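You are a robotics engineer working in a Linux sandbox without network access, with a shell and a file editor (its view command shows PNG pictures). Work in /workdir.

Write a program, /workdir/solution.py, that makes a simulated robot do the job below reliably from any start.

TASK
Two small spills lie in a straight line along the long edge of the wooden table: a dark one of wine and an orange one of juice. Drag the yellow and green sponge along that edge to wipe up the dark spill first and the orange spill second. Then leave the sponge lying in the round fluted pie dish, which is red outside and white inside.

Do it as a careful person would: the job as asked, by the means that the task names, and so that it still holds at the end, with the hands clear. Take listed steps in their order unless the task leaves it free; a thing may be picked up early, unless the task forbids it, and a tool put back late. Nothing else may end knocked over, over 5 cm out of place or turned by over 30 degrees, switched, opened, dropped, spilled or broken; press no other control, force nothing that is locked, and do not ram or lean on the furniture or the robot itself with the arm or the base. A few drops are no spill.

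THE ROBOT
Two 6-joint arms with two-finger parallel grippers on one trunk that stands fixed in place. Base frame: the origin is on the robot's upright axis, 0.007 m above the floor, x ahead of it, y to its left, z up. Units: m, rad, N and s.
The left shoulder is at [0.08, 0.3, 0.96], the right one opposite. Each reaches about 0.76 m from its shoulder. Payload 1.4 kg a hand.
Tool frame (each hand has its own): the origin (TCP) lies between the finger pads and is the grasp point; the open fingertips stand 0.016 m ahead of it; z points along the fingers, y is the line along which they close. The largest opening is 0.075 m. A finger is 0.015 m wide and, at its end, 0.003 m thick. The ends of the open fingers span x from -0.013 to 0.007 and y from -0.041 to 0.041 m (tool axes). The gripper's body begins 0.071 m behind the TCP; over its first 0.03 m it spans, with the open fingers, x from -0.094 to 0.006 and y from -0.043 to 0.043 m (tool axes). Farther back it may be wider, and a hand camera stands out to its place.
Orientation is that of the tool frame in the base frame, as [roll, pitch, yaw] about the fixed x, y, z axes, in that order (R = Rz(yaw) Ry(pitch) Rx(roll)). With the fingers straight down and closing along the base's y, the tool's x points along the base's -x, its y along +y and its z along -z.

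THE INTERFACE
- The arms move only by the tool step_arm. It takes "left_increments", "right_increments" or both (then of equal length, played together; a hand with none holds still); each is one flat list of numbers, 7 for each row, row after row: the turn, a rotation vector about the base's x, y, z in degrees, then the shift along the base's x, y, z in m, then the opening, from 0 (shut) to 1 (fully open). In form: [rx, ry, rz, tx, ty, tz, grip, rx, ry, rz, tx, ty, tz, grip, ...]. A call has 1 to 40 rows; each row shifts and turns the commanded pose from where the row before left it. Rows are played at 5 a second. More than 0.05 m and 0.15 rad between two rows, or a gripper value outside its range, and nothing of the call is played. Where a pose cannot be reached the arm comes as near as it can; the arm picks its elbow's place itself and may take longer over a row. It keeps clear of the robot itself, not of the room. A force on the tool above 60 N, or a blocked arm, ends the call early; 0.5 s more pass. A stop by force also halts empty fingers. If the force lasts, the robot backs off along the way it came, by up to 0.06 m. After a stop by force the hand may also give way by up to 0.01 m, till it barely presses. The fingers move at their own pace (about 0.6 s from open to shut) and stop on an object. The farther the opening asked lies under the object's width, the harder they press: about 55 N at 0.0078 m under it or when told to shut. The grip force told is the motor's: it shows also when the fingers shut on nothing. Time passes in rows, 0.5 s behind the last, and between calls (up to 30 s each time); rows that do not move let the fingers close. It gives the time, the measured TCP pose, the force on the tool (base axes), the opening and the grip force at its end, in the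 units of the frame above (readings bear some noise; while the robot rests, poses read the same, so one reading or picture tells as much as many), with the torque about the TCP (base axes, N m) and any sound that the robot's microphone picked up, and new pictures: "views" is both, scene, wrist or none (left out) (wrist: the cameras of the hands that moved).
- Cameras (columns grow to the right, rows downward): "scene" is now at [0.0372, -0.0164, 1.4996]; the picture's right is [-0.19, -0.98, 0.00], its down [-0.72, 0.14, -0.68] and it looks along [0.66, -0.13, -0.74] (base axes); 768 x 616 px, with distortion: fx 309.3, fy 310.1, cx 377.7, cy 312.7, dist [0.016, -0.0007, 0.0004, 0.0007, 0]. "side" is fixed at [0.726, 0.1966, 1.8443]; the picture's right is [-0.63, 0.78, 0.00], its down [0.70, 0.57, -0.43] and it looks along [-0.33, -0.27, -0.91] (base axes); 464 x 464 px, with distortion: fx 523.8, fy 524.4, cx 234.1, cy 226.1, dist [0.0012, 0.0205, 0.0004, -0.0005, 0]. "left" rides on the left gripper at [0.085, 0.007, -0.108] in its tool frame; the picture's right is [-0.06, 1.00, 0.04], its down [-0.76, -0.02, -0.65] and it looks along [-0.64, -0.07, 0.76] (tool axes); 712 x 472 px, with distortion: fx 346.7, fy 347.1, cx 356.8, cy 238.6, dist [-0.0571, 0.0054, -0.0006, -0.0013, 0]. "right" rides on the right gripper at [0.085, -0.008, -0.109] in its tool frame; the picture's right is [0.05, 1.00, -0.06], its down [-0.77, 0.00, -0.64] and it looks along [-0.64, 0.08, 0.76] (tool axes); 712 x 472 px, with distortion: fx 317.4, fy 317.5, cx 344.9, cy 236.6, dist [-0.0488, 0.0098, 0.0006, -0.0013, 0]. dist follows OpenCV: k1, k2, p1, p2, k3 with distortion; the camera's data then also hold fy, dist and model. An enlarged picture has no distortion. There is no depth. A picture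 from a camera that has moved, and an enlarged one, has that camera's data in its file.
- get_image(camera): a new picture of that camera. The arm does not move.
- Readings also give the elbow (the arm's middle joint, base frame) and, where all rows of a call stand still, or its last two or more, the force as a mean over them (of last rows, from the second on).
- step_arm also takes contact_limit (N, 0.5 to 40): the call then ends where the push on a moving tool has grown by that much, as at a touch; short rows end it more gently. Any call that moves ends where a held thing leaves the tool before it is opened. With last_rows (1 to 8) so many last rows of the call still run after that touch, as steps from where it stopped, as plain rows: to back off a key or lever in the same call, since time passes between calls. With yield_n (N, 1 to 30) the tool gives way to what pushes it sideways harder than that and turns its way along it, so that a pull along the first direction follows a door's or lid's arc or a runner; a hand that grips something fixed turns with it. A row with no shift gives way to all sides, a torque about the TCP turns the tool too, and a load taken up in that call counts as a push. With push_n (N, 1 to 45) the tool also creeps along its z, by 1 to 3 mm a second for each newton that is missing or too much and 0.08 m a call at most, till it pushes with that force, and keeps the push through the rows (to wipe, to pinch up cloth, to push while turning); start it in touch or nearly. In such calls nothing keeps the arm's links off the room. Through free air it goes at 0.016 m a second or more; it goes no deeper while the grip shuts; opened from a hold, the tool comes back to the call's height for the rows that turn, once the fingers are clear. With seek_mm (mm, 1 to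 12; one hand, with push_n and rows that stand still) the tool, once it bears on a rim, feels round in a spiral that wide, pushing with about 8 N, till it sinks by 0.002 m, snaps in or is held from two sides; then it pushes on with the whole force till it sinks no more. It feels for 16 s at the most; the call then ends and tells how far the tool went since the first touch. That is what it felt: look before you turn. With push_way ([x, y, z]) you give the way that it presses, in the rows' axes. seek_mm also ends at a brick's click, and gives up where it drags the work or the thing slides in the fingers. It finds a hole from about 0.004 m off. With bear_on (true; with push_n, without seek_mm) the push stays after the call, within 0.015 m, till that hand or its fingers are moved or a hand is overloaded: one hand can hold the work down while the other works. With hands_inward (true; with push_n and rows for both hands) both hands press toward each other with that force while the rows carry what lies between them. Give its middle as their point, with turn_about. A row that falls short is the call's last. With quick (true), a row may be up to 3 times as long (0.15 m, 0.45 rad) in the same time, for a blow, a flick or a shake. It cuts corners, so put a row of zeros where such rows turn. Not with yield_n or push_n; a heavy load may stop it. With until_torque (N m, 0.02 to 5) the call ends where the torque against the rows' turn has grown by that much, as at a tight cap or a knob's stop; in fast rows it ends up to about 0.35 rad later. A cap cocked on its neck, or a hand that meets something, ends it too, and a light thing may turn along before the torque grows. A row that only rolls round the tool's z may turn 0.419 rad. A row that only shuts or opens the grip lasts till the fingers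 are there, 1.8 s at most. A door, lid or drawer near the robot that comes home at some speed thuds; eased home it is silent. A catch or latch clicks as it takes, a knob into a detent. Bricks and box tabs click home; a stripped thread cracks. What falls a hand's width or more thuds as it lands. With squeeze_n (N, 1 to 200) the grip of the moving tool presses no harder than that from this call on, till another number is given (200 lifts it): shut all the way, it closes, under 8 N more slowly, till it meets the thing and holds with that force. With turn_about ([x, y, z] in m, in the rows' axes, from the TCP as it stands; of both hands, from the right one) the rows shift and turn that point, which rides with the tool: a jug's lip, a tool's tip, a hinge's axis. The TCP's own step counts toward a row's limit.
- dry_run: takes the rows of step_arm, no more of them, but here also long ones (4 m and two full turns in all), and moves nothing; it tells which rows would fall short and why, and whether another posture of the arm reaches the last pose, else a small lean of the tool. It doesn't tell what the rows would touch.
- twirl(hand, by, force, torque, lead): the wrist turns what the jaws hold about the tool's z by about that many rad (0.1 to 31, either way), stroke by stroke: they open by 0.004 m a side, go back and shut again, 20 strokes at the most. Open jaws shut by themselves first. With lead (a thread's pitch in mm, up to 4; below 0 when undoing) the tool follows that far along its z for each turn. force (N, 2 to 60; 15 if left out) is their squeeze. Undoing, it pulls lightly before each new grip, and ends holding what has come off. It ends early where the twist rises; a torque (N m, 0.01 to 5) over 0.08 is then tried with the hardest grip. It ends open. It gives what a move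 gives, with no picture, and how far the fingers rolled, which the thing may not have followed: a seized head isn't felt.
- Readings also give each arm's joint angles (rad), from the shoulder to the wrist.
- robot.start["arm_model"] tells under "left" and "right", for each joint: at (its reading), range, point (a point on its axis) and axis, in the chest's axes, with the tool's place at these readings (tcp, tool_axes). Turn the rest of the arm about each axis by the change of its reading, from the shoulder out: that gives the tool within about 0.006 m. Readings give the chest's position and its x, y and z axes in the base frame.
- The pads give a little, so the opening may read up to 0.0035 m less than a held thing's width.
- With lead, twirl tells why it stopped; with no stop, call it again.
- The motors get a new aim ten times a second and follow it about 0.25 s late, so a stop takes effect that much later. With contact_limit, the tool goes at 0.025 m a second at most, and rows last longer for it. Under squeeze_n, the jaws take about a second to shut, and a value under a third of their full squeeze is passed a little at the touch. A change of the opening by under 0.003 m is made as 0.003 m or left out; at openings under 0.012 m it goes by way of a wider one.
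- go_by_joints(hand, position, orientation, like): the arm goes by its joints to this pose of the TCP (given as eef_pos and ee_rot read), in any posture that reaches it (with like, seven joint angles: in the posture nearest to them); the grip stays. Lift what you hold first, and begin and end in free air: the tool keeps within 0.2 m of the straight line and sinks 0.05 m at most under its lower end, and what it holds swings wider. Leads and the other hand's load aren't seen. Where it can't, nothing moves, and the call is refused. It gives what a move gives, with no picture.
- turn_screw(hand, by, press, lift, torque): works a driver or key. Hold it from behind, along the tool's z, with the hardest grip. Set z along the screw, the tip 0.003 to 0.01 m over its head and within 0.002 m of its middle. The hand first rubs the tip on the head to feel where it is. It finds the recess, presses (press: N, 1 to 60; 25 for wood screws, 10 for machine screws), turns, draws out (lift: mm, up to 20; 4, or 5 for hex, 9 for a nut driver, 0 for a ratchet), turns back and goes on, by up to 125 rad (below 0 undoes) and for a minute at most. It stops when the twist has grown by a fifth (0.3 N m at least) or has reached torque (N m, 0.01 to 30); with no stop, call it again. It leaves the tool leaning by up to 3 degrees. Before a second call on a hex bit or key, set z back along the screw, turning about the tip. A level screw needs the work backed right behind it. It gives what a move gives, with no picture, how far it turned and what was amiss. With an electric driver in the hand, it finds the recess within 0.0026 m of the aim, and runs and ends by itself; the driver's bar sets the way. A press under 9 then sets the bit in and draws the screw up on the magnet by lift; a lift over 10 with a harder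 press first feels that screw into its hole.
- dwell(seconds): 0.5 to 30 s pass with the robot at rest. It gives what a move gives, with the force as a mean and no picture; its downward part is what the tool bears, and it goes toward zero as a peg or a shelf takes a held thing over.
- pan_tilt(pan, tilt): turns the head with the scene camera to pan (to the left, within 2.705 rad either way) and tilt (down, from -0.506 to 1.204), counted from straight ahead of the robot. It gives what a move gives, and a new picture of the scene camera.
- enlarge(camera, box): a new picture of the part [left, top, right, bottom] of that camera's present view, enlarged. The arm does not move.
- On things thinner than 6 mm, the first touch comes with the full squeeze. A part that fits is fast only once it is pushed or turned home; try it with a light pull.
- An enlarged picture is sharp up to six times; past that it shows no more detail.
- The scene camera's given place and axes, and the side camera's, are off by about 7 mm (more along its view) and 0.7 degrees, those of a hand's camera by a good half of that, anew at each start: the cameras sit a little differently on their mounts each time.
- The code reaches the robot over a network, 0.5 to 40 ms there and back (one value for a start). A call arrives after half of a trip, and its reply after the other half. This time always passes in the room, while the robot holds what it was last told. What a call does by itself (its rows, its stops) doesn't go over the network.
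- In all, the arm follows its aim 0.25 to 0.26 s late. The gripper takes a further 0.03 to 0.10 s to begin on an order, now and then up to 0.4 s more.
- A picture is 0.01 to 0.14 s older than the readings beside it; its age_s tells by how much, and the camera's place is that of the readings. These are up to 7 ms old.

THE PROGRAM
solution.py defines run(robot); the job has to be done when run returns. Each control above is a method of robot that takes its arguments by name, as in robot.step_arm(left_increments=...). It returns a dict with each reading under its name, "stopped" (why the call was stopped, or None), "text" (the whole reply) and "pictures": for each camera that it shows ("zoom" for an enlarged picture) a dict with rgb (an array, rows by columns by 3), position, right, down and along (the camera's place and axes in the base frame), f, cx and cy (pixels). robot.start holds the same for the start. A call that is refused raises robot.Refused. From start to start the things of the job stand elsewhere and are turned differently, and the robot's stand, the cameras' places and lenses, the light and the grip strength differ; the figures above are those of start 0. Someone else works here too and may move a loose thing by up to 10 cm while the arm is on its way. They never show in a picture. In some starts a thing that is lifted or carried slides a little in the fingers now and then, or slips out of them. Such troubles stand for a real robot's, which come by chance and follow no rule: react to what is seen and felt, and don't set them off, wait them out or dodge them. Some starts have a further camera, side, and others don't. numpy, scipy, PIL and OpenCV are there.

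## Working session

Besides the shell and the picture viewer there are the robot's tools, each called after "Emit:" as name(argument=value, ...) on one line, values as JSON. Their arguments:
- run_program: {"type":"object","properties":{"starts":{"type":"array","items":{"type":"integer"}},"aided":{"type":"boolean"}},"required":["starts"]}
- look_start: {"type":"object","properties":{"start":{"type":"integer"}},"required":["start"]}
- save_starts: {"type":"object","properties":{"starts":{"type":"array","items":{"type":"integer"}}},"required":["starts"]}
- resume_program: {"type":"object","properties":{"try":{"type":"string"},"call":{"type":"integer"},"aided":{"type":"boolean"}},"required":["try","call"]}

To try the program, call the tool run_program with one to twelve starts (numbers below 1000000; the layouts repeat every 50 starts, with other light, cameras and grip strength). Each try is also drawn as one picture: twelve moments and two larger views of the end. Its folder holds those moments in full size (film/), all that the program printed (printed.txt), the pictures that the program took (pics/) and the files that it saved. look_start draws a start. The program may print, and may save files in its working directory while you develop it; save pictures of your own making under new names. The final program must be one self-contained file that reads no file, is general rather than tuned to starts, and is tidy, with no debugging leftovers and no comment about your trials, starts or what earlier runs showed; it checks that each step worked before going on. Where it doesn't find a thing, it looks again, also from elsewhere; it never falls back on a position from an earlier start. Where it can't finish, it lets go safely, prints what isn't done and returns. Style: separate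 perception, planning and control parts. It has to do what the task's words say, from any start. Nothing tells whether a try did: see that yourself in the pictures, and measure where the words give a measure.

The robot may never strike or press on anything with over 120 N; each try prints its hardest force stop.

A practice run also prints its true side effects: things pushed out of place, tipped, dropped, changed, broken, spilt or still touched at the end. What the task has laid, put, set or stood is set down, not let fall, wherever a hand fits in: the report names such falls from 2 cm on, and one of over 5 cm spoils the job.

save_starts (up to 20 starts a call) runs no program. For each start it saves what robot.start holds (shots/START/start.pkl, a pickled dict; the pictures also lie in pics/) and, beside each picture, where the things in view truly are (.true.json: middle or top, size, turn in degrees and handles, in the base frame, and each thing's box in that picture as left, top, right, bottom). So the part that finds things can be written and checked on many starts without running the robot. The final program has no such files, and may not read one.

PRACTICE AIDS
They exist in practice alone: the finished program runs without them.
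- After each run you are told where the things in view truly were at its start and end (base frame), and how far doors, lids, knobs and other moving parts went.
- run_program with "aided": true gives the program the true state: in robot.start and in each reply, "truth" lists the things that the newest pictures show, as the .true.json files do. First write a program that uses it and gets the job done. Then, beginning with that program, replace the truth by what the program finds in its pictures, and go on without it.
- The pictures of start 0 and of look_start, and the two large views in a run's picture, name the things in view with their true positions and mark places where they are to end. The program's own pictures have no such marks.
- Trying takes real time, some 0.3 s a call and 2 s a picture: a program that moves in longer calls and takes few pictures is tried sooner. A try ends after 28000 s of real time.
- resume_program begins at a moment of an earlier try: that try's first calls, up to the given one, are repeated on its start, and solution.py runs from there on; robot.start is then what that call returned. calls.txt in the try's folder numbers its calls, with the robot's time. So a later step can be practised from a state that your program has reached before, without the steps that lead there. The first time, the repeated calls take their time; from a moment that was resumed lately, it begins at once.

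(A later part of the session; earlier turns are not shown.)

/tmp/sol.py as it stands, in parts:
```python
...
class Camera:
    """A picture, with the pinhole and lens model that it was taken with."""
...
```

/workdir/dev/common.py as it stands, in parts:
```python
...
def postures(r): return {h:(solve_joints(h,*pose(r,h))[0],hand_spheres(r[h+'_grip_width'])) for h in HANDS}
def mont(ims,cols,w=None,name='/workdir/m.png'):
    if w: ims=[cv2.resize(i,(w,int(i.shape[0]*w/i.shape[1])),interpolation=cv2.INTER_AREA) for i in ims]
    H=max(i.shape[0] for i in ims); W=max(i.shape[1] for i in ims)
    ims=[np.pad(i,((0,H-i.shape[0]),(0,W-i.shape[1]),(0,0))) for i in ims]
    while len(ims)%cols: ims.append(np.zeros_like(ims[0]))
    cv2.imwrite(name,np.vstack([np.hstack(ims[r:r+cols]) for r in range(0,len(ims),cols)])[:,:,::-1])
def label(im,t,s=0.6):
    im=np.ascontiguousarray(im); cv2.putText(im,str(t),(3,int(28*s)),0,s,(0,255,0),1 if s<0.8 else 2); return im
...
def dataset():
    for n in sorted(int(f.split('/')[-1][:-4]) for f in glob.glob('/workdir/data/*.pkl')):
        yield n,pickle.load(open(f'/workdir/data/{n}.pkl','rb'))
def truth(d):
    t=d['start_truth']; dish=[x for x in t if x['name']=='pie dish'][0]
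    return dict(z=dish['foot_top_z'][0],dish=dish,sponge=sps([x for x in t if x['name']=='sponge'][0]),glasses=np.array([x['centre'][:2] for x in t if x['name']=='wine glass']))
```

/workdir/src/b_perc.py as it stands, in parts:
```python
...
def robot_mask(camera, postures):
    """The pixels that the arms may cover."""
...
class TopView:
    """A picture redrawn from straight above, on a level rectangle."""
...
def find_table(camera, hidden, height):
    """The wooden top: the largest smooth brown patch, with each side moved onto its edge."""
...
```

```bash
cd /workdir && ls . src dev data | head -120 && cat src/a_model.py
```

```text
.:
data
dev
m.png
m2.png
pics
runs
shots
solution.py
src
start0

data:
0.pkl
1.pkl
10.pkl
11.pkl
12.pkl
13.pkl
14.pkl
15.pkl
16.pkl
17.pkl
18.pkl
19.pkl
20.pkl
21.pkl
22.pkl
23.pkl
24.pkl
25.pkl
26.pkl
27.pkl
28.pkl
29.pkl
30.pkl
31.pkl
32.pkl
33.pkl
34.pkl
35.pkl
36.pkl
37.pkl
38.pkl
39.pkl
4.pkl
5.pkl
52.pkl
53.pkl
56.pkl
57.pkl
58.pkl
6.pkl
74.pkl
80.pkl
81.pkl
9.pkl

dev:
common.py
kin.py
lib0.py
mont.py
t1.py
t2.py
t3.py
t4.py
t5.py
t6.py
t7.py
t8.py

src:
a_model.py
b_perc.py
"""Wipe up the wine spill, then the juice spill, and leave the sponge in the pie dish.

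Parts: models (things, arm, camera), perception, planning, control, and the job itself.
"""
from dataclasses import dataclass, field, replace
from itertools import product

import cv2
import numpy as np
from scipy import ndimage, optimize
from scipy.spatial.transform import Rotation

# ======================================================================================
# Models
# ======================================================================================

UP = np.array([0.0, 0.0, 1.0])
WORKTOP_HEIGHT = 0.90                      # first guess only; a hand camera measures it
SPONGE = np.array([0.090, 0.060, 0.031])   # length, width, height
SCOURER = 0.008                            # thickness of the green layer
DISH_HEIGHT, DISH_FLOOR, DISH_WALL = 0.046, 0.008, 0.028
GLASS_RADIUS, GLASS_HEIGHT, WINE_LEVEL = 0.040, 0.105, 0.022

HANDS = ("left", "right")
SIDE = {"left": 1.0, "right": -1.0}
ARM_BASE = {hand: np.array([0.06, 0.3 * SIDE[hand], 0.96]) for hand in HANDS}
SHOULDER, UPPER_ARM, FOREARM, WRIST_LINK, ELBOW_CRANK = 0.02, 0.264, 0.2522, 0.074, 0.24
WRIST_IN_TOOL = np.array([-0.0442, 0.0, -0.1662])
# Joints: swing, shoulder, elbow, wrist pitch, wrist yaw, roll.
JOINT_LOW = np.array([-1.45, -0.90, 0.24, -1.536, -1.536, -2.059])
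JOINT_HIGH = np.array([1.45, 2.059, 2.75, 1.536, 1.536, 2.059])
FULL_OPENING = 0.075


def heading(angle):
    """Level unit vectors that point along the given angles."""
    angle = np.asarray(angle, float)
    return np.stack([np.cos(angle), np.sin(angle), np.zeros_like(angle)], -1)


def turn(axis, angle):
    """Rotation matrices about a coordinate axis, one for each angle."""
    angle = np.asarray(angle, float)
    i, j = {"x": (1, 2), "y": (2, 0), "z": (0, 1)}[axis]
    matrix = np.tile(np.eye(3), angle.shape + (1, 1))
    matrix[..., i, i] = matrix[..., j, j] = np.cos(angle)
    matrix[..., j, i] = np.sin(angle)
    matrix[..., i, j] = -np.sin(angle)
    return matrix


def wrap(angle, period=2 * np.pi):
    return (angle + period / 2) % period - period / 2


def length(vectors):
    return np.linalg.norm(vectors, axis=-1)


def tool_axes(azimuth, lean, roll=0.0):
    """Fingers down, leaning towards the azimuth, then rolled about their own length."""
    return turn("z", azimuth) @ turn("y", np.pi - np.asarray(lean)) @ turn("z", roll)


def arm_chain(hand, joints):
    """Shoulder, elbow, wrist pitch joint, wrist centre, TCP, and the tool's axes."""
    swing, shoulder, elbow, pitch, yaw, roll = np.moveaxis(joints, -1, 0)
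    out = heading(swing)
    points = [ARM_BASE[hand] + SHOULDER * out]
    slope = shoulder + elbow + pitch
    for size, angle in ((UPPER_ARM, shoulder), (FOREARM, shoulder + elbow - ELBOW_CRANK), (WRIST_LINK, slope)):
        points.append(points[-1] + size * (np.sin(angle)[..., None] * out + np.cos(angle)[..., None] * UP))
    axes = turn("z", swing) @ turn("y", slope) @ turn("x", -yaw) @ turn("z", roll)
    return (*points, points[-1] - axes @ WRIST_IN_TOOL, axes)


def tool_pose(hand, joints):
    return arm_chain(hand, joints)[-2:]


def solve_joints(hand, position, axes):
    """Joint angles for tool poses, and the reach (m) that each pose leaves to spare."""
    wrist = position + axes @ WRIST_IN_TOOL - ARM_BASE[hand]
    swing = np.arctan2(wrist[..., 1], wrist[..., 0])
    local = turn("z", -swing) @ axes
    slope = np.arctan2(local[..., 0, 2], local[..., 2, 2]) % (2 * np.pi)
    yaw = np.arcsin(np.clip(local[..., 1, 2], -1, 1))
    local = turn("y", -slope) @ local
    roll = np.arctan2(-local[..., 0, 1], local[..., 0, 0])
    out = length(wrist[..., :2]) - SHOULDER - WRIST_LINK * np.sin(slope)
    rise = wrist[..., 2] - WRIST_LINK * np.cos(slope)
    span = np.hypot(out, rise)
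    bend = np.arccos(np.clip((span ** 2 - UPPER_ARM ** 2 - FOREARM ** 2) / (2 * UPPER_ARM * FOREARM), -1, 1))
    shoulder = np.arctan2(out, rise) - np.arctan2(FOREARM * np.sin(bend), UPPER_ARM + FOREARM * np.cos(bend))
    elbow = bend + ELBOW_CRANK
    joints = np.stack([swing, shoulder, elbow, slope - shoulder - elbow, yaw, roll], -1)
    play = np.minimum(joints - JOINT_LOW, JOINT_HIGH - joints)
    play[..., 2] = JOINT_HIGH[2] - elbow
    return joints, np.minimum(UPPER_ARM + FOREARM - span, 0.15 * play.min(-1))


def hand_spheres(opening):
    """Spheres (x, y, z, radius in the tool frame) that outline fingers, body and camera."""
    spheres = [(-0.044, 0, -0.115, 0.032), (-0.044, 0, -0.145, 0.032), (-0.078, 0, -0.105, 0.02),
               (0.093, 0, -0.120, 0.019)]
    spheres += [(x, 0, -0.121, 0.008) for x in (0.0, 0.03, 0.06)]
    for side in (-1, 1):
        spheres += [(x, side * 0.032, -0.084, 0.014) for x in (-0.004, -0.044, -0.083)]
        finger = ((0.005, 0.014, 0.002), (-0.008, 0.014, 0.002), (0.003, -0.012, 0.005), (-0.028, -0.012, 0.005),
                  (0.0, -0.036, 0.009), (-0.05, -0.036, 0.009), (-0.004, -0.062, 0.013),
                  (-0.044, -0.062, 0.013), (-0.082, -0.066, 0.013))
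        spheres += [(x, side * (opening / 2 + radius), z, radius) for x, z, radius in finger]
    return np.array(spheres)


def arm_spheres(hand, joints, tool_spheres):
    """Centres (..., n, 3) and radii (n) of the tool's spheres, the wrist and the forearm."""
    _, elbow, pitch, wrist, position, axes = arm_chain(hand, joints)
    motor = np.cross(wrist - pitch, heading(joints[..., 0] + np.pi / 2)) / WRIST_LINK
    links = [wrist, wrist + 0.055 * motor, (wrist + pitch) / 2]
    links += [pitch + share * (elbow - pitch) for share in (0, 0.2, 0.4, 0.6)]
    tool = position[..., None, :] + tool_spheres[:, :3] @ np.swapaxes(axes, -1, -2)
    return np.concatenate([tool, np.stack(links, -2)], -2), np.r_[tool_spheres[:, 3], [0.04] * len(links)]


class Camera:
    """A picture, with the pinhole and lens model that it was taken with."""

    def __init__(self, picture):
        self.rgb = np.ascontiguousarray(picture["rgb"], np.uint8)
        self.position = np.array(picture["position"], float)
        axes = np.array([picture["right"], picture["down"], picture["along"]], float).T
        self.axes = Rotation.from_matrix(axes).as_matrix()
        self.focal = np.array([picture["f"], picture.get("fy", picture["f"])], float)
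        self.middle = np.array([picture["cx"], picture["cy"]], float)
        self.lens = np.array(picture.get("dist", np.zeros(5)), float)
        self.size = np.array(self.rgb.shape[1::-1])

    def project(self, points):
        local = (points - self.position) @ self.axes
        depth = np.maximum(local[..., 2], 0.3 * length(local[..., :2]) + 1e-6)
        x, y = local[..., 0] / depth, local[..., 1] / depth
        k1, k2, p1, p2, k3 = self.lens
        r2 = np.minimum(x * x + y * y, 3.0)
        gain = 1 + r2 * (k1 + r2 * (k2 + r2 * k3))
        bent = np.stack([x * gain + 2 * p1 * x * y + p2 * (r2 + 2 * x * x),
                         y * gain + 2 * p2 * x * y + p1 * (r2 + 2 * y * y)], -1)
        return bent * self.focal + self.middle

    def rays(self, pixels):
        bent = (np.asarray(pixels, float).reshape(-1, 1, 2) - self.middle) / self.focal
        straight = cv2.undistortPoints(bent, np.eye(3), self.lens).reshape(-1, 2)
        return np.c_[straight, np.ones(len(straight))] @ self.axes.T

    def on_level(self, pixels, height):
        """Where the pixels' rays meet a level plane."""
        rays = self.rays(pixels)
        return self.position + rays * ((height - self.position[2]) / np.minimum(rays[:, 2:], -1e-3))


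def at_height(points, height):
    points = np.asarray(points, float)[..., :2]
    return np.concatenate([points, np.broadcast_to(height, points.shape[:-1])[..., None]], -1)


@dataclass
class Table:
    centre: np.ndarray
    yaw: float           # of the long edges
    half: np.ndarray     # half length, half width

    def to_local(self, points):
        return (points[..., :2] - self.centre) @ turn("z", self.yaw)[:2, :2]

    def to_base(self, local):
        return self.centre + local @ turn("z", self.yaw)[:2, :2].T

    def inside(self, points):
        """How far the points lie inside the top's outline."""
        return (self.half - np.abs(self.to_local(points))).min(-1)

    def corners(self):
        return self.to_base(self.half * np.array([[1, 1], [-1, 1], [-1, -1], [1, -1]]))


@dataclass
class Dish:
    centre: np.ndarray
    radius: float


@dataclass
class Sponge:
    centre: np.ndarray
    yaw: float           # of the long sides
```

```bash
cd /workdir && cat src/b_perc.py && cat dev/common.py && cat dev/lib0.py
```

```text
# ======================================================================================
# Perception
# ======================================================================================

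def robot_mask(camera, postures):
    """The pixels that the arms may cover."""
    mask = np.zeros(camera.rgb.shape[:2], np.uint8)
    for hand, (joints, tool_spheres) in postures.items():
        centres, radii = arm_spheres(hand, joints, tool_spheres)
        shoulder, elbow, pitch = arm_chain(hand, joints)[:3]
        upper = np.r_[np.linspace(shoulder, elbow, 6), [0.8 * elbow + 0.2 * pitch]]
        for centre, radius in zip(np.r_[centres, upper], np.r_[radii, [0.05] * len(upper)]):
            across = np.linalg.svd([centre - camera.position])[2][1:]
            ring = centre + (radius + 0.018) * heading(np.arange(16) * np.pi / 8)[:, :2] @ across
            cv2.fillConvexPoly(mask, camera.project(ring).round().astype(np.int32), 1)
    return mask


class TopView:
    """A picture redrawn from straight above, on a level rectangle."""

    def __init__(self, camera, hidden, area, height, step):
        self.area, self.step = area, step
        along, across = (np.arange(-half, half, step) for half in area.half)
        self.points = area.to_base(np.stack(np.meshgrid(along, across), -1))
        pixels = camera.project(at_height(self.points, height)).astype(np.float32)
        self.rgb = cv2.remap(camera.rgb, pixels, None, cv2.INTER_LINEAR)
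        self.seen = cv2.remap(1 - hidden, pixels, None, cv2.INTER_NEAREST) > 0


def hsv(rgb, blur=1.0):
    """Hue in degrees (-60 to 300), saturation and value (0 to 1)."""
    smooth = cv2.GaussianBlur(rgb.astype(np.float32) / 255, (0, 0), blur)
    hue, saturation, value = cv2.split(cv2.cvtColor(smooth, cv2.COLOR_RGB2HSV))
    return (hue + 60) % 360 - 60, saturation, value


def morph(mask, operation, radius):
    size = 2 * max(1, round(radius)) + 1
    kernel = cv2.getStructuringElement(cv2.MORPH_ELLIPSE, (size, size))
    return cv2.morphologyEx(mask.astype(np.uint8), operation, kernel) > 0


def blobs(mask, least):
    """The connected parts of a mask with at least so many pixels, largest first."""
    _, labels, stats, _ = cv2.connectedComponentsWithStats(mask.astype(np.uint8))
    areas = stats[1:, cv2.CC_STAT_AREA]
    return [labels == i + 1 for i in np.argsort(-areas) if areas[i] >= least]


def outline(mask):
    """Pixels (column, row) round the largest part of a mask."""
    contours = cv2.findContours(mask.astype(np.uint8), cv2.RETR_EXTERNAL, cv2.CHAIN_APPROX_NONE)[0]
    return max(contours, key=len)[:, 0]


def bounding_rectangle(points):
    """Centre, yaw of the long side, and (length, width) of the smallest rectangle round points."""
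    centre, size, angle = cv2.minAreaRect((1000 * points[:, :2]).astype(np.float32))
    yaw = np.radians(angle + (90 if size[0] < size[1] else 0))
    return np.array(centre) / 1000, yaw % np.pi, np.sort(size)[::-1] / 1000


def find_table(camera, hidden, height):
    """The wooden top: the largest smooth brown patch, with each side moved onto its edge."""
    step = 0.004
    view = TopView(camera, hidden, Table(np.array([0.6, 0.0]), 0.0, np.array([0.45, 0.9])), height, step)
    hue, saturation, value = hsv(view.rgb)
    chroma = saturation * value
    slope = np.hypot(*np.gradient(np.log(value + 0.02)))
    wood = view.seen & (hue > -8) & (hue < 45) & (saturation > 0.3) & (slope < 0.07)
    least = round(0.08 / step ** 2)
    if wood.sum() < least:
        return None
    wood &= chroma > 0.55 * np.sort(chroma[wood])[-least]
    patches = blobs(morph(wood, cv2.MORPH_OPEN, 3), least)
    if not patches:
        return None
    centre, yaw, size = bounding_rectangle(view.points[patches[0]])
    fits = [snap_to_edges(camera, hidden, Table(centre, yaw + change, size / 2 + (0.35, 0.1)), height)
            for change in np.radians(np.arange(-8, 8.1, 0.5))]
    table = max(fits, key=lambda fit: fit[0])[1]
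    return table if table.half[0] > 1.3 * table.half[1] > 0.2 else None


def first_peak(profile):
    """Index of the first peak that is at least half as high as the highest."""
    return np.argmax((profile == ndimage.maximum_filter1d(profile, 5)) & (profile >= 0.5 * profile.max()))


def snap_to_edges(camera, hidden, area, height):
    """The four lines within an area where the brown ends most sharply, and their sharpness."""
    view = TopView(camera, hidden, area, height, 0.003)
    _, saturation, value = hsv(view.rgb)
    strength, sides = 0.0, []
    for axis, half in zip((1, 0), area.half):
        rise = (np.gradient(saturation * value, axis=axis) * view.seen).sum(1 - axis)
        middle = len(rise) // 2
        first, last = middle - first_peak(rise[middle::-1]), middle + first_peak(-rise[middle:])
        strength += rise[first] - rise[last]
        sides.append(np.array([first, last]) * view.step - half)
    return strength, Table(area.to_base(np.mean(sides, 1)), area.yaw, np.ptp(sides, axis=1) / 2)


def fit_circle(points):
    def misfit(circle):
        return length(points - circle[:2]) - circle[2]

    linear = np.linalg.lstsq(np.c_[2 * points, np.ones(len(points))], length(points) ** 2, rcond=None)[0]
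    guess = np.r_[linear[:2], np.sqrt(linear[2] + linear[:2] @ linear[:2])]
    fit = optimize.least_squares(misfit, guess, loss="cauchy", f_scale=0.003)
    return fit.x[:2], fit.x[2], np.abs(fit.fun) < 0.006


def find_dish(camera, hidden, table, height):
    """The pie dish: a large pale patch whose outline is a circle at the height of the rim."""
    view = TopView(camera, hidden, replace(table, half=table.half + 0.08), height + DISH_HEIGHT, 0.002)
    pale = cv2.GaussianBlur(view.rgb[..., 1], (0, 0), 1.0)
    top = view.seen & (table.inside(view.points) > 0)
    if not top.any():
        return None
    wood, white = np.percentile(pale[top], [40, 97])
    certain = morph(view.seen, cv2.MORPH_ERODE, 3)
    for patch in blobs(morph(view.seen & (pale > 0.55 * wood + 0.45 * white), cv2.MORPH_OPEN, 2), 2000):
        columns, rows = outline(patch).T
        rim = view.points[rows, columns][certain[rows, columns]]
        if len(rim) < 100:
            continue
        centre, radius, on_circle = fit_circle(rim)
        if 0.09 < radius < 0.17 and on_circle.mean() > 0.6 and on_circle.sum() * view.step > 2.2 * radius:
            return Dish(centre, radius + 0.002)
    return None


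def sponge_colours(rgb):
    """Masks of the green scourer and of the yellow foam."""
    hue, saturation, value = hsv(rgb)
    green = (hue > 72) & (hue < 185) & (saturation > 0.16) & (saturation * value > 0.03)
    yellow = (hue > 38) & (hue <= 72) & (saturation > 0.45) & (value > 0.12)
    return morph(green, cv2.MORPH_OPEN, 2), morph(yellow, cv2.MORPH_OPEN, 2)


def find_sponge(camera, hidden, table, height):
    """The sponge, from the outline of its green layer."""
    view = TopView(camera, hidden, replace(table, half=table.half + 0.04), height + SPONGE[2] - SCOURER / 2, 0.001)
    green, _ = sponge_colours(view.rgb)
    for patch in blobs(green & view.seen, 3000):
        centre, yaw, size = bounding_rectangle(view.points[patch])
        if np.abs(size - SPONGE[:2] - 0.003).max() < 0.014 and table.inside(centre) > -0.01:
            return Sponge(centre, yaw)
    return None


def ring(centre, radius, height):
    return at_height(centre + radius * heading(np.arange(24) * np.pi / 12)[:, :2], height)


def hide(mask, camera, shapes):
    """A copy of a mask that also covers the given convex shapes (sets of points)."""
    mask = mask.copy()
    for shape in shapes:
        cv2.fillConvexPoly(mask, cv2.convexHull(camera.project(shape).round().astype(np.int32)), 1)
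    return mask


def linear_colours(rgb, blur):
    return cv2.split(cv2.GaussianBlur((rgb.astype(np.float32) / 255) ** 2.2, (0, 0), blur))


def find_wine(camera, hidden, table, height):
    """Dark round patches on the top, as (centre at the level of the wine in a glass, redness)."""
    view = TopView(camera, hidden, replace(table, half=table.half - 0.006), height, 0.002)
    red, green, blue = linear_colours(view.rgb, 1.0)
    warmth, redness = red - blue, np.log((red + 0.002) / (green + 0.002))
    dark = view.seen & (warmth < 0.3 * np.median(warmth[view.seen]))
    disc = cv2.getStructuringElement(cv2.MORPH_ELLIPSE, (37, 37)).astype(np.float32)
    share = cv2.filter2D(dark.astype(np.float32), -1, disc / disc.sum(), borderType=cv2.BORDER_CONSTANT)
    share = cv2.GaussianBlur(share, (0, 0), 2.0)
    patches = []
    while share.max() > 0.3:
        centre = view.points[np.unravel_index(share.argmax(), share.shape)]
        distance = length(view.points - centre)
        tint = np.median(redness[dark & (distance < 0.035)]) / np.median(redness[view.seen])
        patches.append((centre, tint, share.max(), np.median(green[dark & (distance < 0.035)])/np.median(green[view.seen])))
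        share[distance < 0.07] = 0
    return patches
import glob,pickle,json,sys
src=''.join(open(f).read() for f in sorted(glob.glob('/workdir/src/*.py')))
open('/tmp/sol.py','w').write(src); sys.path.insert(0,'/tmp')
from sol import *
import sol
def pose(r,h): return np.array(r[h+'_eef_pos']), Rotation.from_euler('xyz', r[h+'_ee_rot']).as_matrix()
def postures(r): return {h:(solve_joints(h,*pose(r,h))[0],hand_spheres(r[h+'_grip_width'])) for h in HANDS}
def mont(ims,cols,w=None,name='/workdir/m.png'):
    if w: ims=[cv2.resize(i,(w,int(i.shape[0]*w/i.shape[1])),interpolation=cv2.INTER_AREA) for i in ims]
    H=max(i.shape[0] for i in ims); W=max(i.shape[1] for i in ims)
    ims=[np.pad(i,((0,H-i.shape[0]),(0,W-i.shape[1]),(0,0))) for i in ims]
    while len(ims)%cols: ims.append(np.zeros_like(ims[0]))
    cv2.imwrite(name,np.vstack([np.hstack(ims[r:r+cols]) for r in range(0,len(ims),cols)])[:,:,::-1])
def label(im,t,s=0.6):
    im=np.ascontiguousarray(im); cv2.putText(im,str(t),(3,int(28*s)),0,s,(0,255,0),1 if s<0.8 else 2); return im
def sps(s):
    c=np.array(s['corners']);e=[c[1]-c[0]+c[2]-c[3],c[2]-c[1]+c[3]-c[0]];L=[np.linalg.norm(x[:2]) for x in e];k=int(np.argmax(L))
    return np.array(s['centre']), np.arctan2(e[k][1],e[k][0])%np.pi
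def dataset():
    for n in sorted(int(f.split('/')[-1][:-4]) for f in glob.glob('/workdir/data/*.pkl')):
        yield n,pickle.load(open(f'/workdir/data/{n}.pkl','rb'))
def truth(d):
    t=d['start_truth']; dish=[x for x in t if x['name']=='pie dish'][0]
    return dict(z=dish['foot_top_z'][0],dish=dish,sponge=sps([x for x in t if x['name']=='sponge'][0]),glasses=np.array([x['centre'][:2] for x in t if x['name']=='wine glass']))
import numpy as np, cv2, pickle, json, time
from scipy.spatial.transform import Rotation as Rot

def pose(r, h):
    return np.array(r[h+'_eef_pos']), Rot.from_euler('xyz', r[h+'_ee_rot']).as_matrix()
DOWN = np.diag([-1., 1., -1.])
def ori(az, tilt, roll=0.):
    """degrees; fingers lean towards azimuth az by tilt; roll about the tool z"""
    return (Rot.from_euler('z', az, degrees=True) * Rot.from_euler('y', -tilt, degrees=True)).as_matrix() @ DOWN @ Rot.from_euler('z', roll, degrees=True).as_matrix()
class Arm:
    def __init__(s, robot, h):
        s.robot=robot; s.h=h; s.p, s.R = pose(robot.start, h); s.g=1. if robot.start[h+'_grip_width']>0.07 else robot.start[h+'_grip_width']/0.075; s.last=robot.start
    def go(s, p=None, R=None, g=None, v=0.03, w=0.12, hold=0, quiet=False, **kw):
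        p = s.p if p is None else np.array(p, float); R = s.R if R is None else R
        if g is not None: s.g=g
        rv = Rot.from_matrix(R @ s.R.T).as_rotvec(); d = p - s.p
        n = int(max(1, np.ceil(np.linalg.norm(d)/v), np.ceil(np.linalg.norm(rv)/w)))
        rows = [list(np.degrees(rv)/n)+list(d/n)+[s.g]]*n + [[0]*6+[s.g]]*hold
        for i in range(0,len(rows),40):
            r = s.robot.step_arm(**{s.h+'_increments':[float(x) for row in rows[i:i+40] for x in row]}, **kw)
        s.p, s.R = p, R; s.last=r
        mp, mR = pose(r, s.h)
        if not quiet: print(f"t={r['t']:.1f}", s.h, 'cmd', p.round(4), 'err', ((mp-p)*1000).round(1), 'rot', np.degrees(Rot.from_matrix(mR@R.T).as_rotvec()).round(1), 'F', r[s.h+'_force'], 'w', r[s.h+'_grip_width'], r[s.h+'_grip_force'], r['stopped'])
        return r
def save(name, r):
    pickle.dump(r, open(name+'.pkl','wb'))
def sp(r):
    for t in r.get('truth',[]):
        if t['name']=='sponge': return t
def zoom(robot, X, half=0.13, cam='scene'):
    p=robot.start['pictures'][cam]; d=np.array(X)-p['position']; z=d@p['along']
    u=p['cx']+p['f']*(d@p['right'])/z; v=p['cy']+p['f']*(d@p['down'])/z; h=half*p['f']/z
    r=robot.enlarge(camera=cam,box=[int(max(0,u-h)),int(max(0,v-h*.8)),int(u+h),int(v+h*.8)]); print('   ',sp(r)); return r
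def sps(s):
    c=np.array(s['corners']);e=[c[1]-c[0],c[2]-c[1]];L=[np.linalg.norm(x[:2]) for x in e];k=int(np.argmax(L))
    return np.array(s['centre']), (np.degrees(np.arctan2(e[k][1],e[k][0]))+60)%180-60
def zoom(robot, X, half=0.13, cam='scene'):
    p=robot.start['pictures'][cam]; d=np.array(X)-p['position']; z=d@p['along']
    u=p['cx']+p['f']*(d@p['right'])/z; v=p['cy']+p['f']*(d@p['down'])/z; h=half*p['f']/z
    H,W=p['rgb'].shape[:2]
    r=robot.enlarge(camera=cam,box=[int(max(0,u-h)),int(max(0,v-h*.8)),int(min(W,u+h)),int(min(H,v+h*.8))]); s=sp(r)
    if s: print('    sponge',*sps(s),s['top_z'],[c[2] for c in s['corners']]); return sps(s)
class Arm2(Arm):
    def to(s,p=None,R=None,**kw):
        p0,R0=s.p,s.R
        s.p,s.R=pose(s.last,s.h)
        return s.go(p0 if p is None else p,R0 if R is None else R,**kw)
```

```bash
cd /workdir && cat dev/t8.py; python3 - <<'E'
import pickle
d=pickle.load(open('data/0.pkl','rb'))
print(d.keys())
import json
for t in d['start_truth']: print(json.dumps(t))
print(d['scene'].keys())
print(d['scene']['text'][:1500])
E
```

```text
from common import *
for n,d in dataset():
    t=truth(d); z=t['z']; P=postures(d['scene'])
    c=Camera(d['scene']['pictures']['scene']); T=find_table(c,robot_mask(c,P),z)
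    c=Camera(d['table']['pictures']['zoom']); m=robot_mask(c,P); D=find_dish(c,m,T,z); S=find_sponge(c,m,T,z)
    off=S.centre-t['sponge'][0][:2]
    sc=Table(S.centre,S.yaw,SPONGE[:2]/2+0.008).corners()
    m2=hide(m,c,[np.r_[ring(D.centre,D.radius+0.005,z),ring(D.centre,D.radius+0.005,z+DISH_HEIGHT)],np.r_[at_height(sc,z),at_height(sc,z+0.031)]])
    o=''
    for p,tint,sh,g in sorted(find_wine(c,m2,T,z),key=lambda x:x[1]):
        q=c.on_level(c.project(at_height(p,z)),z+WINE_LEVEL)[0,:2]-off; e=q-t['glasses']; e=e[length(e).argmin()]
        o+=f" | {'G' if length(e)<0.05 else 's'} {((e if length(e)<0.05 else T.to_local(p))*1000).round().astype(int)} {tint:.2f} {sh:.2f} {g:.2f}"
    print(n,o)
dict_keys(['scene', 'start_truth', 'table', 'spills'])
{"name": "sponge", "centre": [0.485, -0.246, 0.909], "corners": [[0.451, -0.288, 0.91], [0.511, -0.294, 0.896], [0.52, -0.205, 0.896], [0.46, -0.199, 0.896]], "top_z": 0.924}
{"name": "pie dish", "centre": [0.677, 0.079, 0.914], "size": [0.272, 0.274, 0.043], "yaw": 1.0, "tilt": 0, "foot_top_z": [0.893, 0.935]}
{"name": "wine glass", "centre": [0.582, 0.276, 0.945], "size": [0.08, 0.078, 0.105], "yaw": 144.0, "tilt": 0, "foot_top_z": [0.893, 0.998]}
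{"name": "wine glass", "centre": [0.603, -0.287, 0.945], "size": [0.08, 0.078, 0.105], "yaw": 68.0, "tilt": 0, "foot_top_z": [0.893, 0.998]}
dict_keys(['stopped', 'text', 't', 'left_eef_pos', 'left_ee_rot', 'left_force', 'left_moment', 'left_grip_width', 'left_grip_force', 'left_joint angles', 'left_elbow', 'right_eef_pos', 'right_ee_rot', 'right_force', 'right_moment', 'right_grip_width', 'right_grip_force', 'right_joint angles', 'right_elbow', "left joints allow a turn about the tool's z of", "right joints allow a turn about the tool's z of", 'chest position', 'chest axes', 'head pan, tilt', 'truth', 'pictures'])
t: 3.5
left_eef_pos: [0.2015, 0.5019, 1.0591]
left_ee_rot: [3.135, 0.344, -2.185]
left_force: [-2.0, -5.0, -5.9]
left_moment: [0.07, 0.01, -0.01]
left_grip_width: 0.0749
left_grip_force: 0.0
left_joint angles: [-0.955, -0.197, 0.0, 1.681, 1.314, 1.58, 0.002]
left_elbow: [0.0419, 0.274, 1.219]
right_eef_pos: [0.2006, -0.5032, 1.0591]
right_ee_rot: [-3.135, 0.335, 2.178]
right_force: [-0.7, 2.9, -3.5]
right_moment: [0.01, 0.12, -0.05]
right_grip_width: 0.0749
right_grip_force: 0.0
right_joint angles: [-0.96, -0.188, 0.0, 1.672, 1.323, 1.578, 0.003]
right_elbow: [0.0429, -0.2761, 1.2189]
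left joints allow a turn about the tool's z of: [2.094, -2.094]
right joints allow a turn about the tool's z of: [2.094, -2.094]
chest position: [-0.0, 0.0, 0.9599]
chest axes: [[1.0, 0.0, 0.0], [0.0, 1.0, 0.0], [0.0, 0.0, 1.0]]
head pan, tilt: [-0.194, 0.829]
```

View /workdir/start0/pics/000_scene.png

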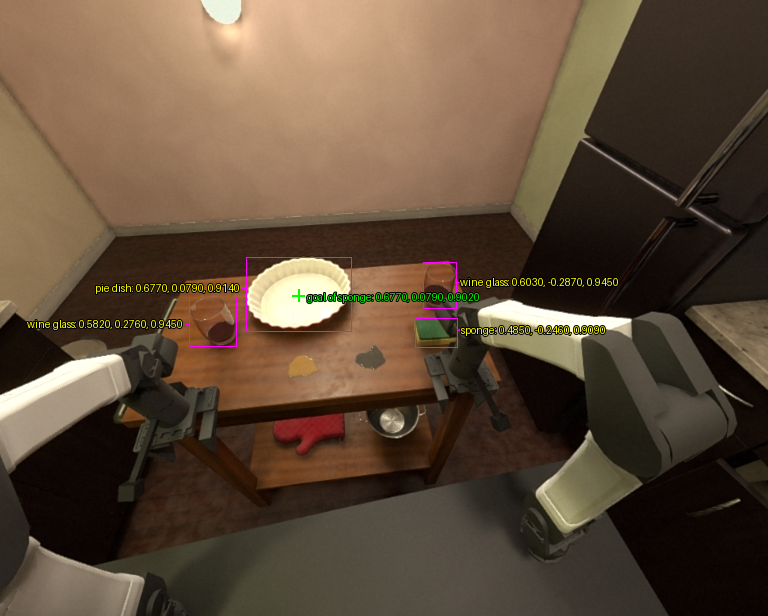

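```bash
cd /workdir && cat > dev/t9.py <<'E'
from common import *
ims=[]
for n,d in dataset():
    if n not in (0,4,6,12,16,17,18,24,30,31,36,39): continue
    t=truth(d); z=t['z']; P=postures(d['scene'])
    c=Camera(d['scene']['pictures']['scene']); T=find_table(c,robot_mask(c,P),z)
    c=Camera(d['table']['pictures']['zoom']); m=robot_mask(c,P)
    v=TopView(c,m,replace(T,half=T.half+0.02),z,0.002)
    ims.append(label(v.rgb[::-1,::-1][::-1],n))
mont(ims,3)
E
python3 dev/t9.py
```

```text
(no output)
```

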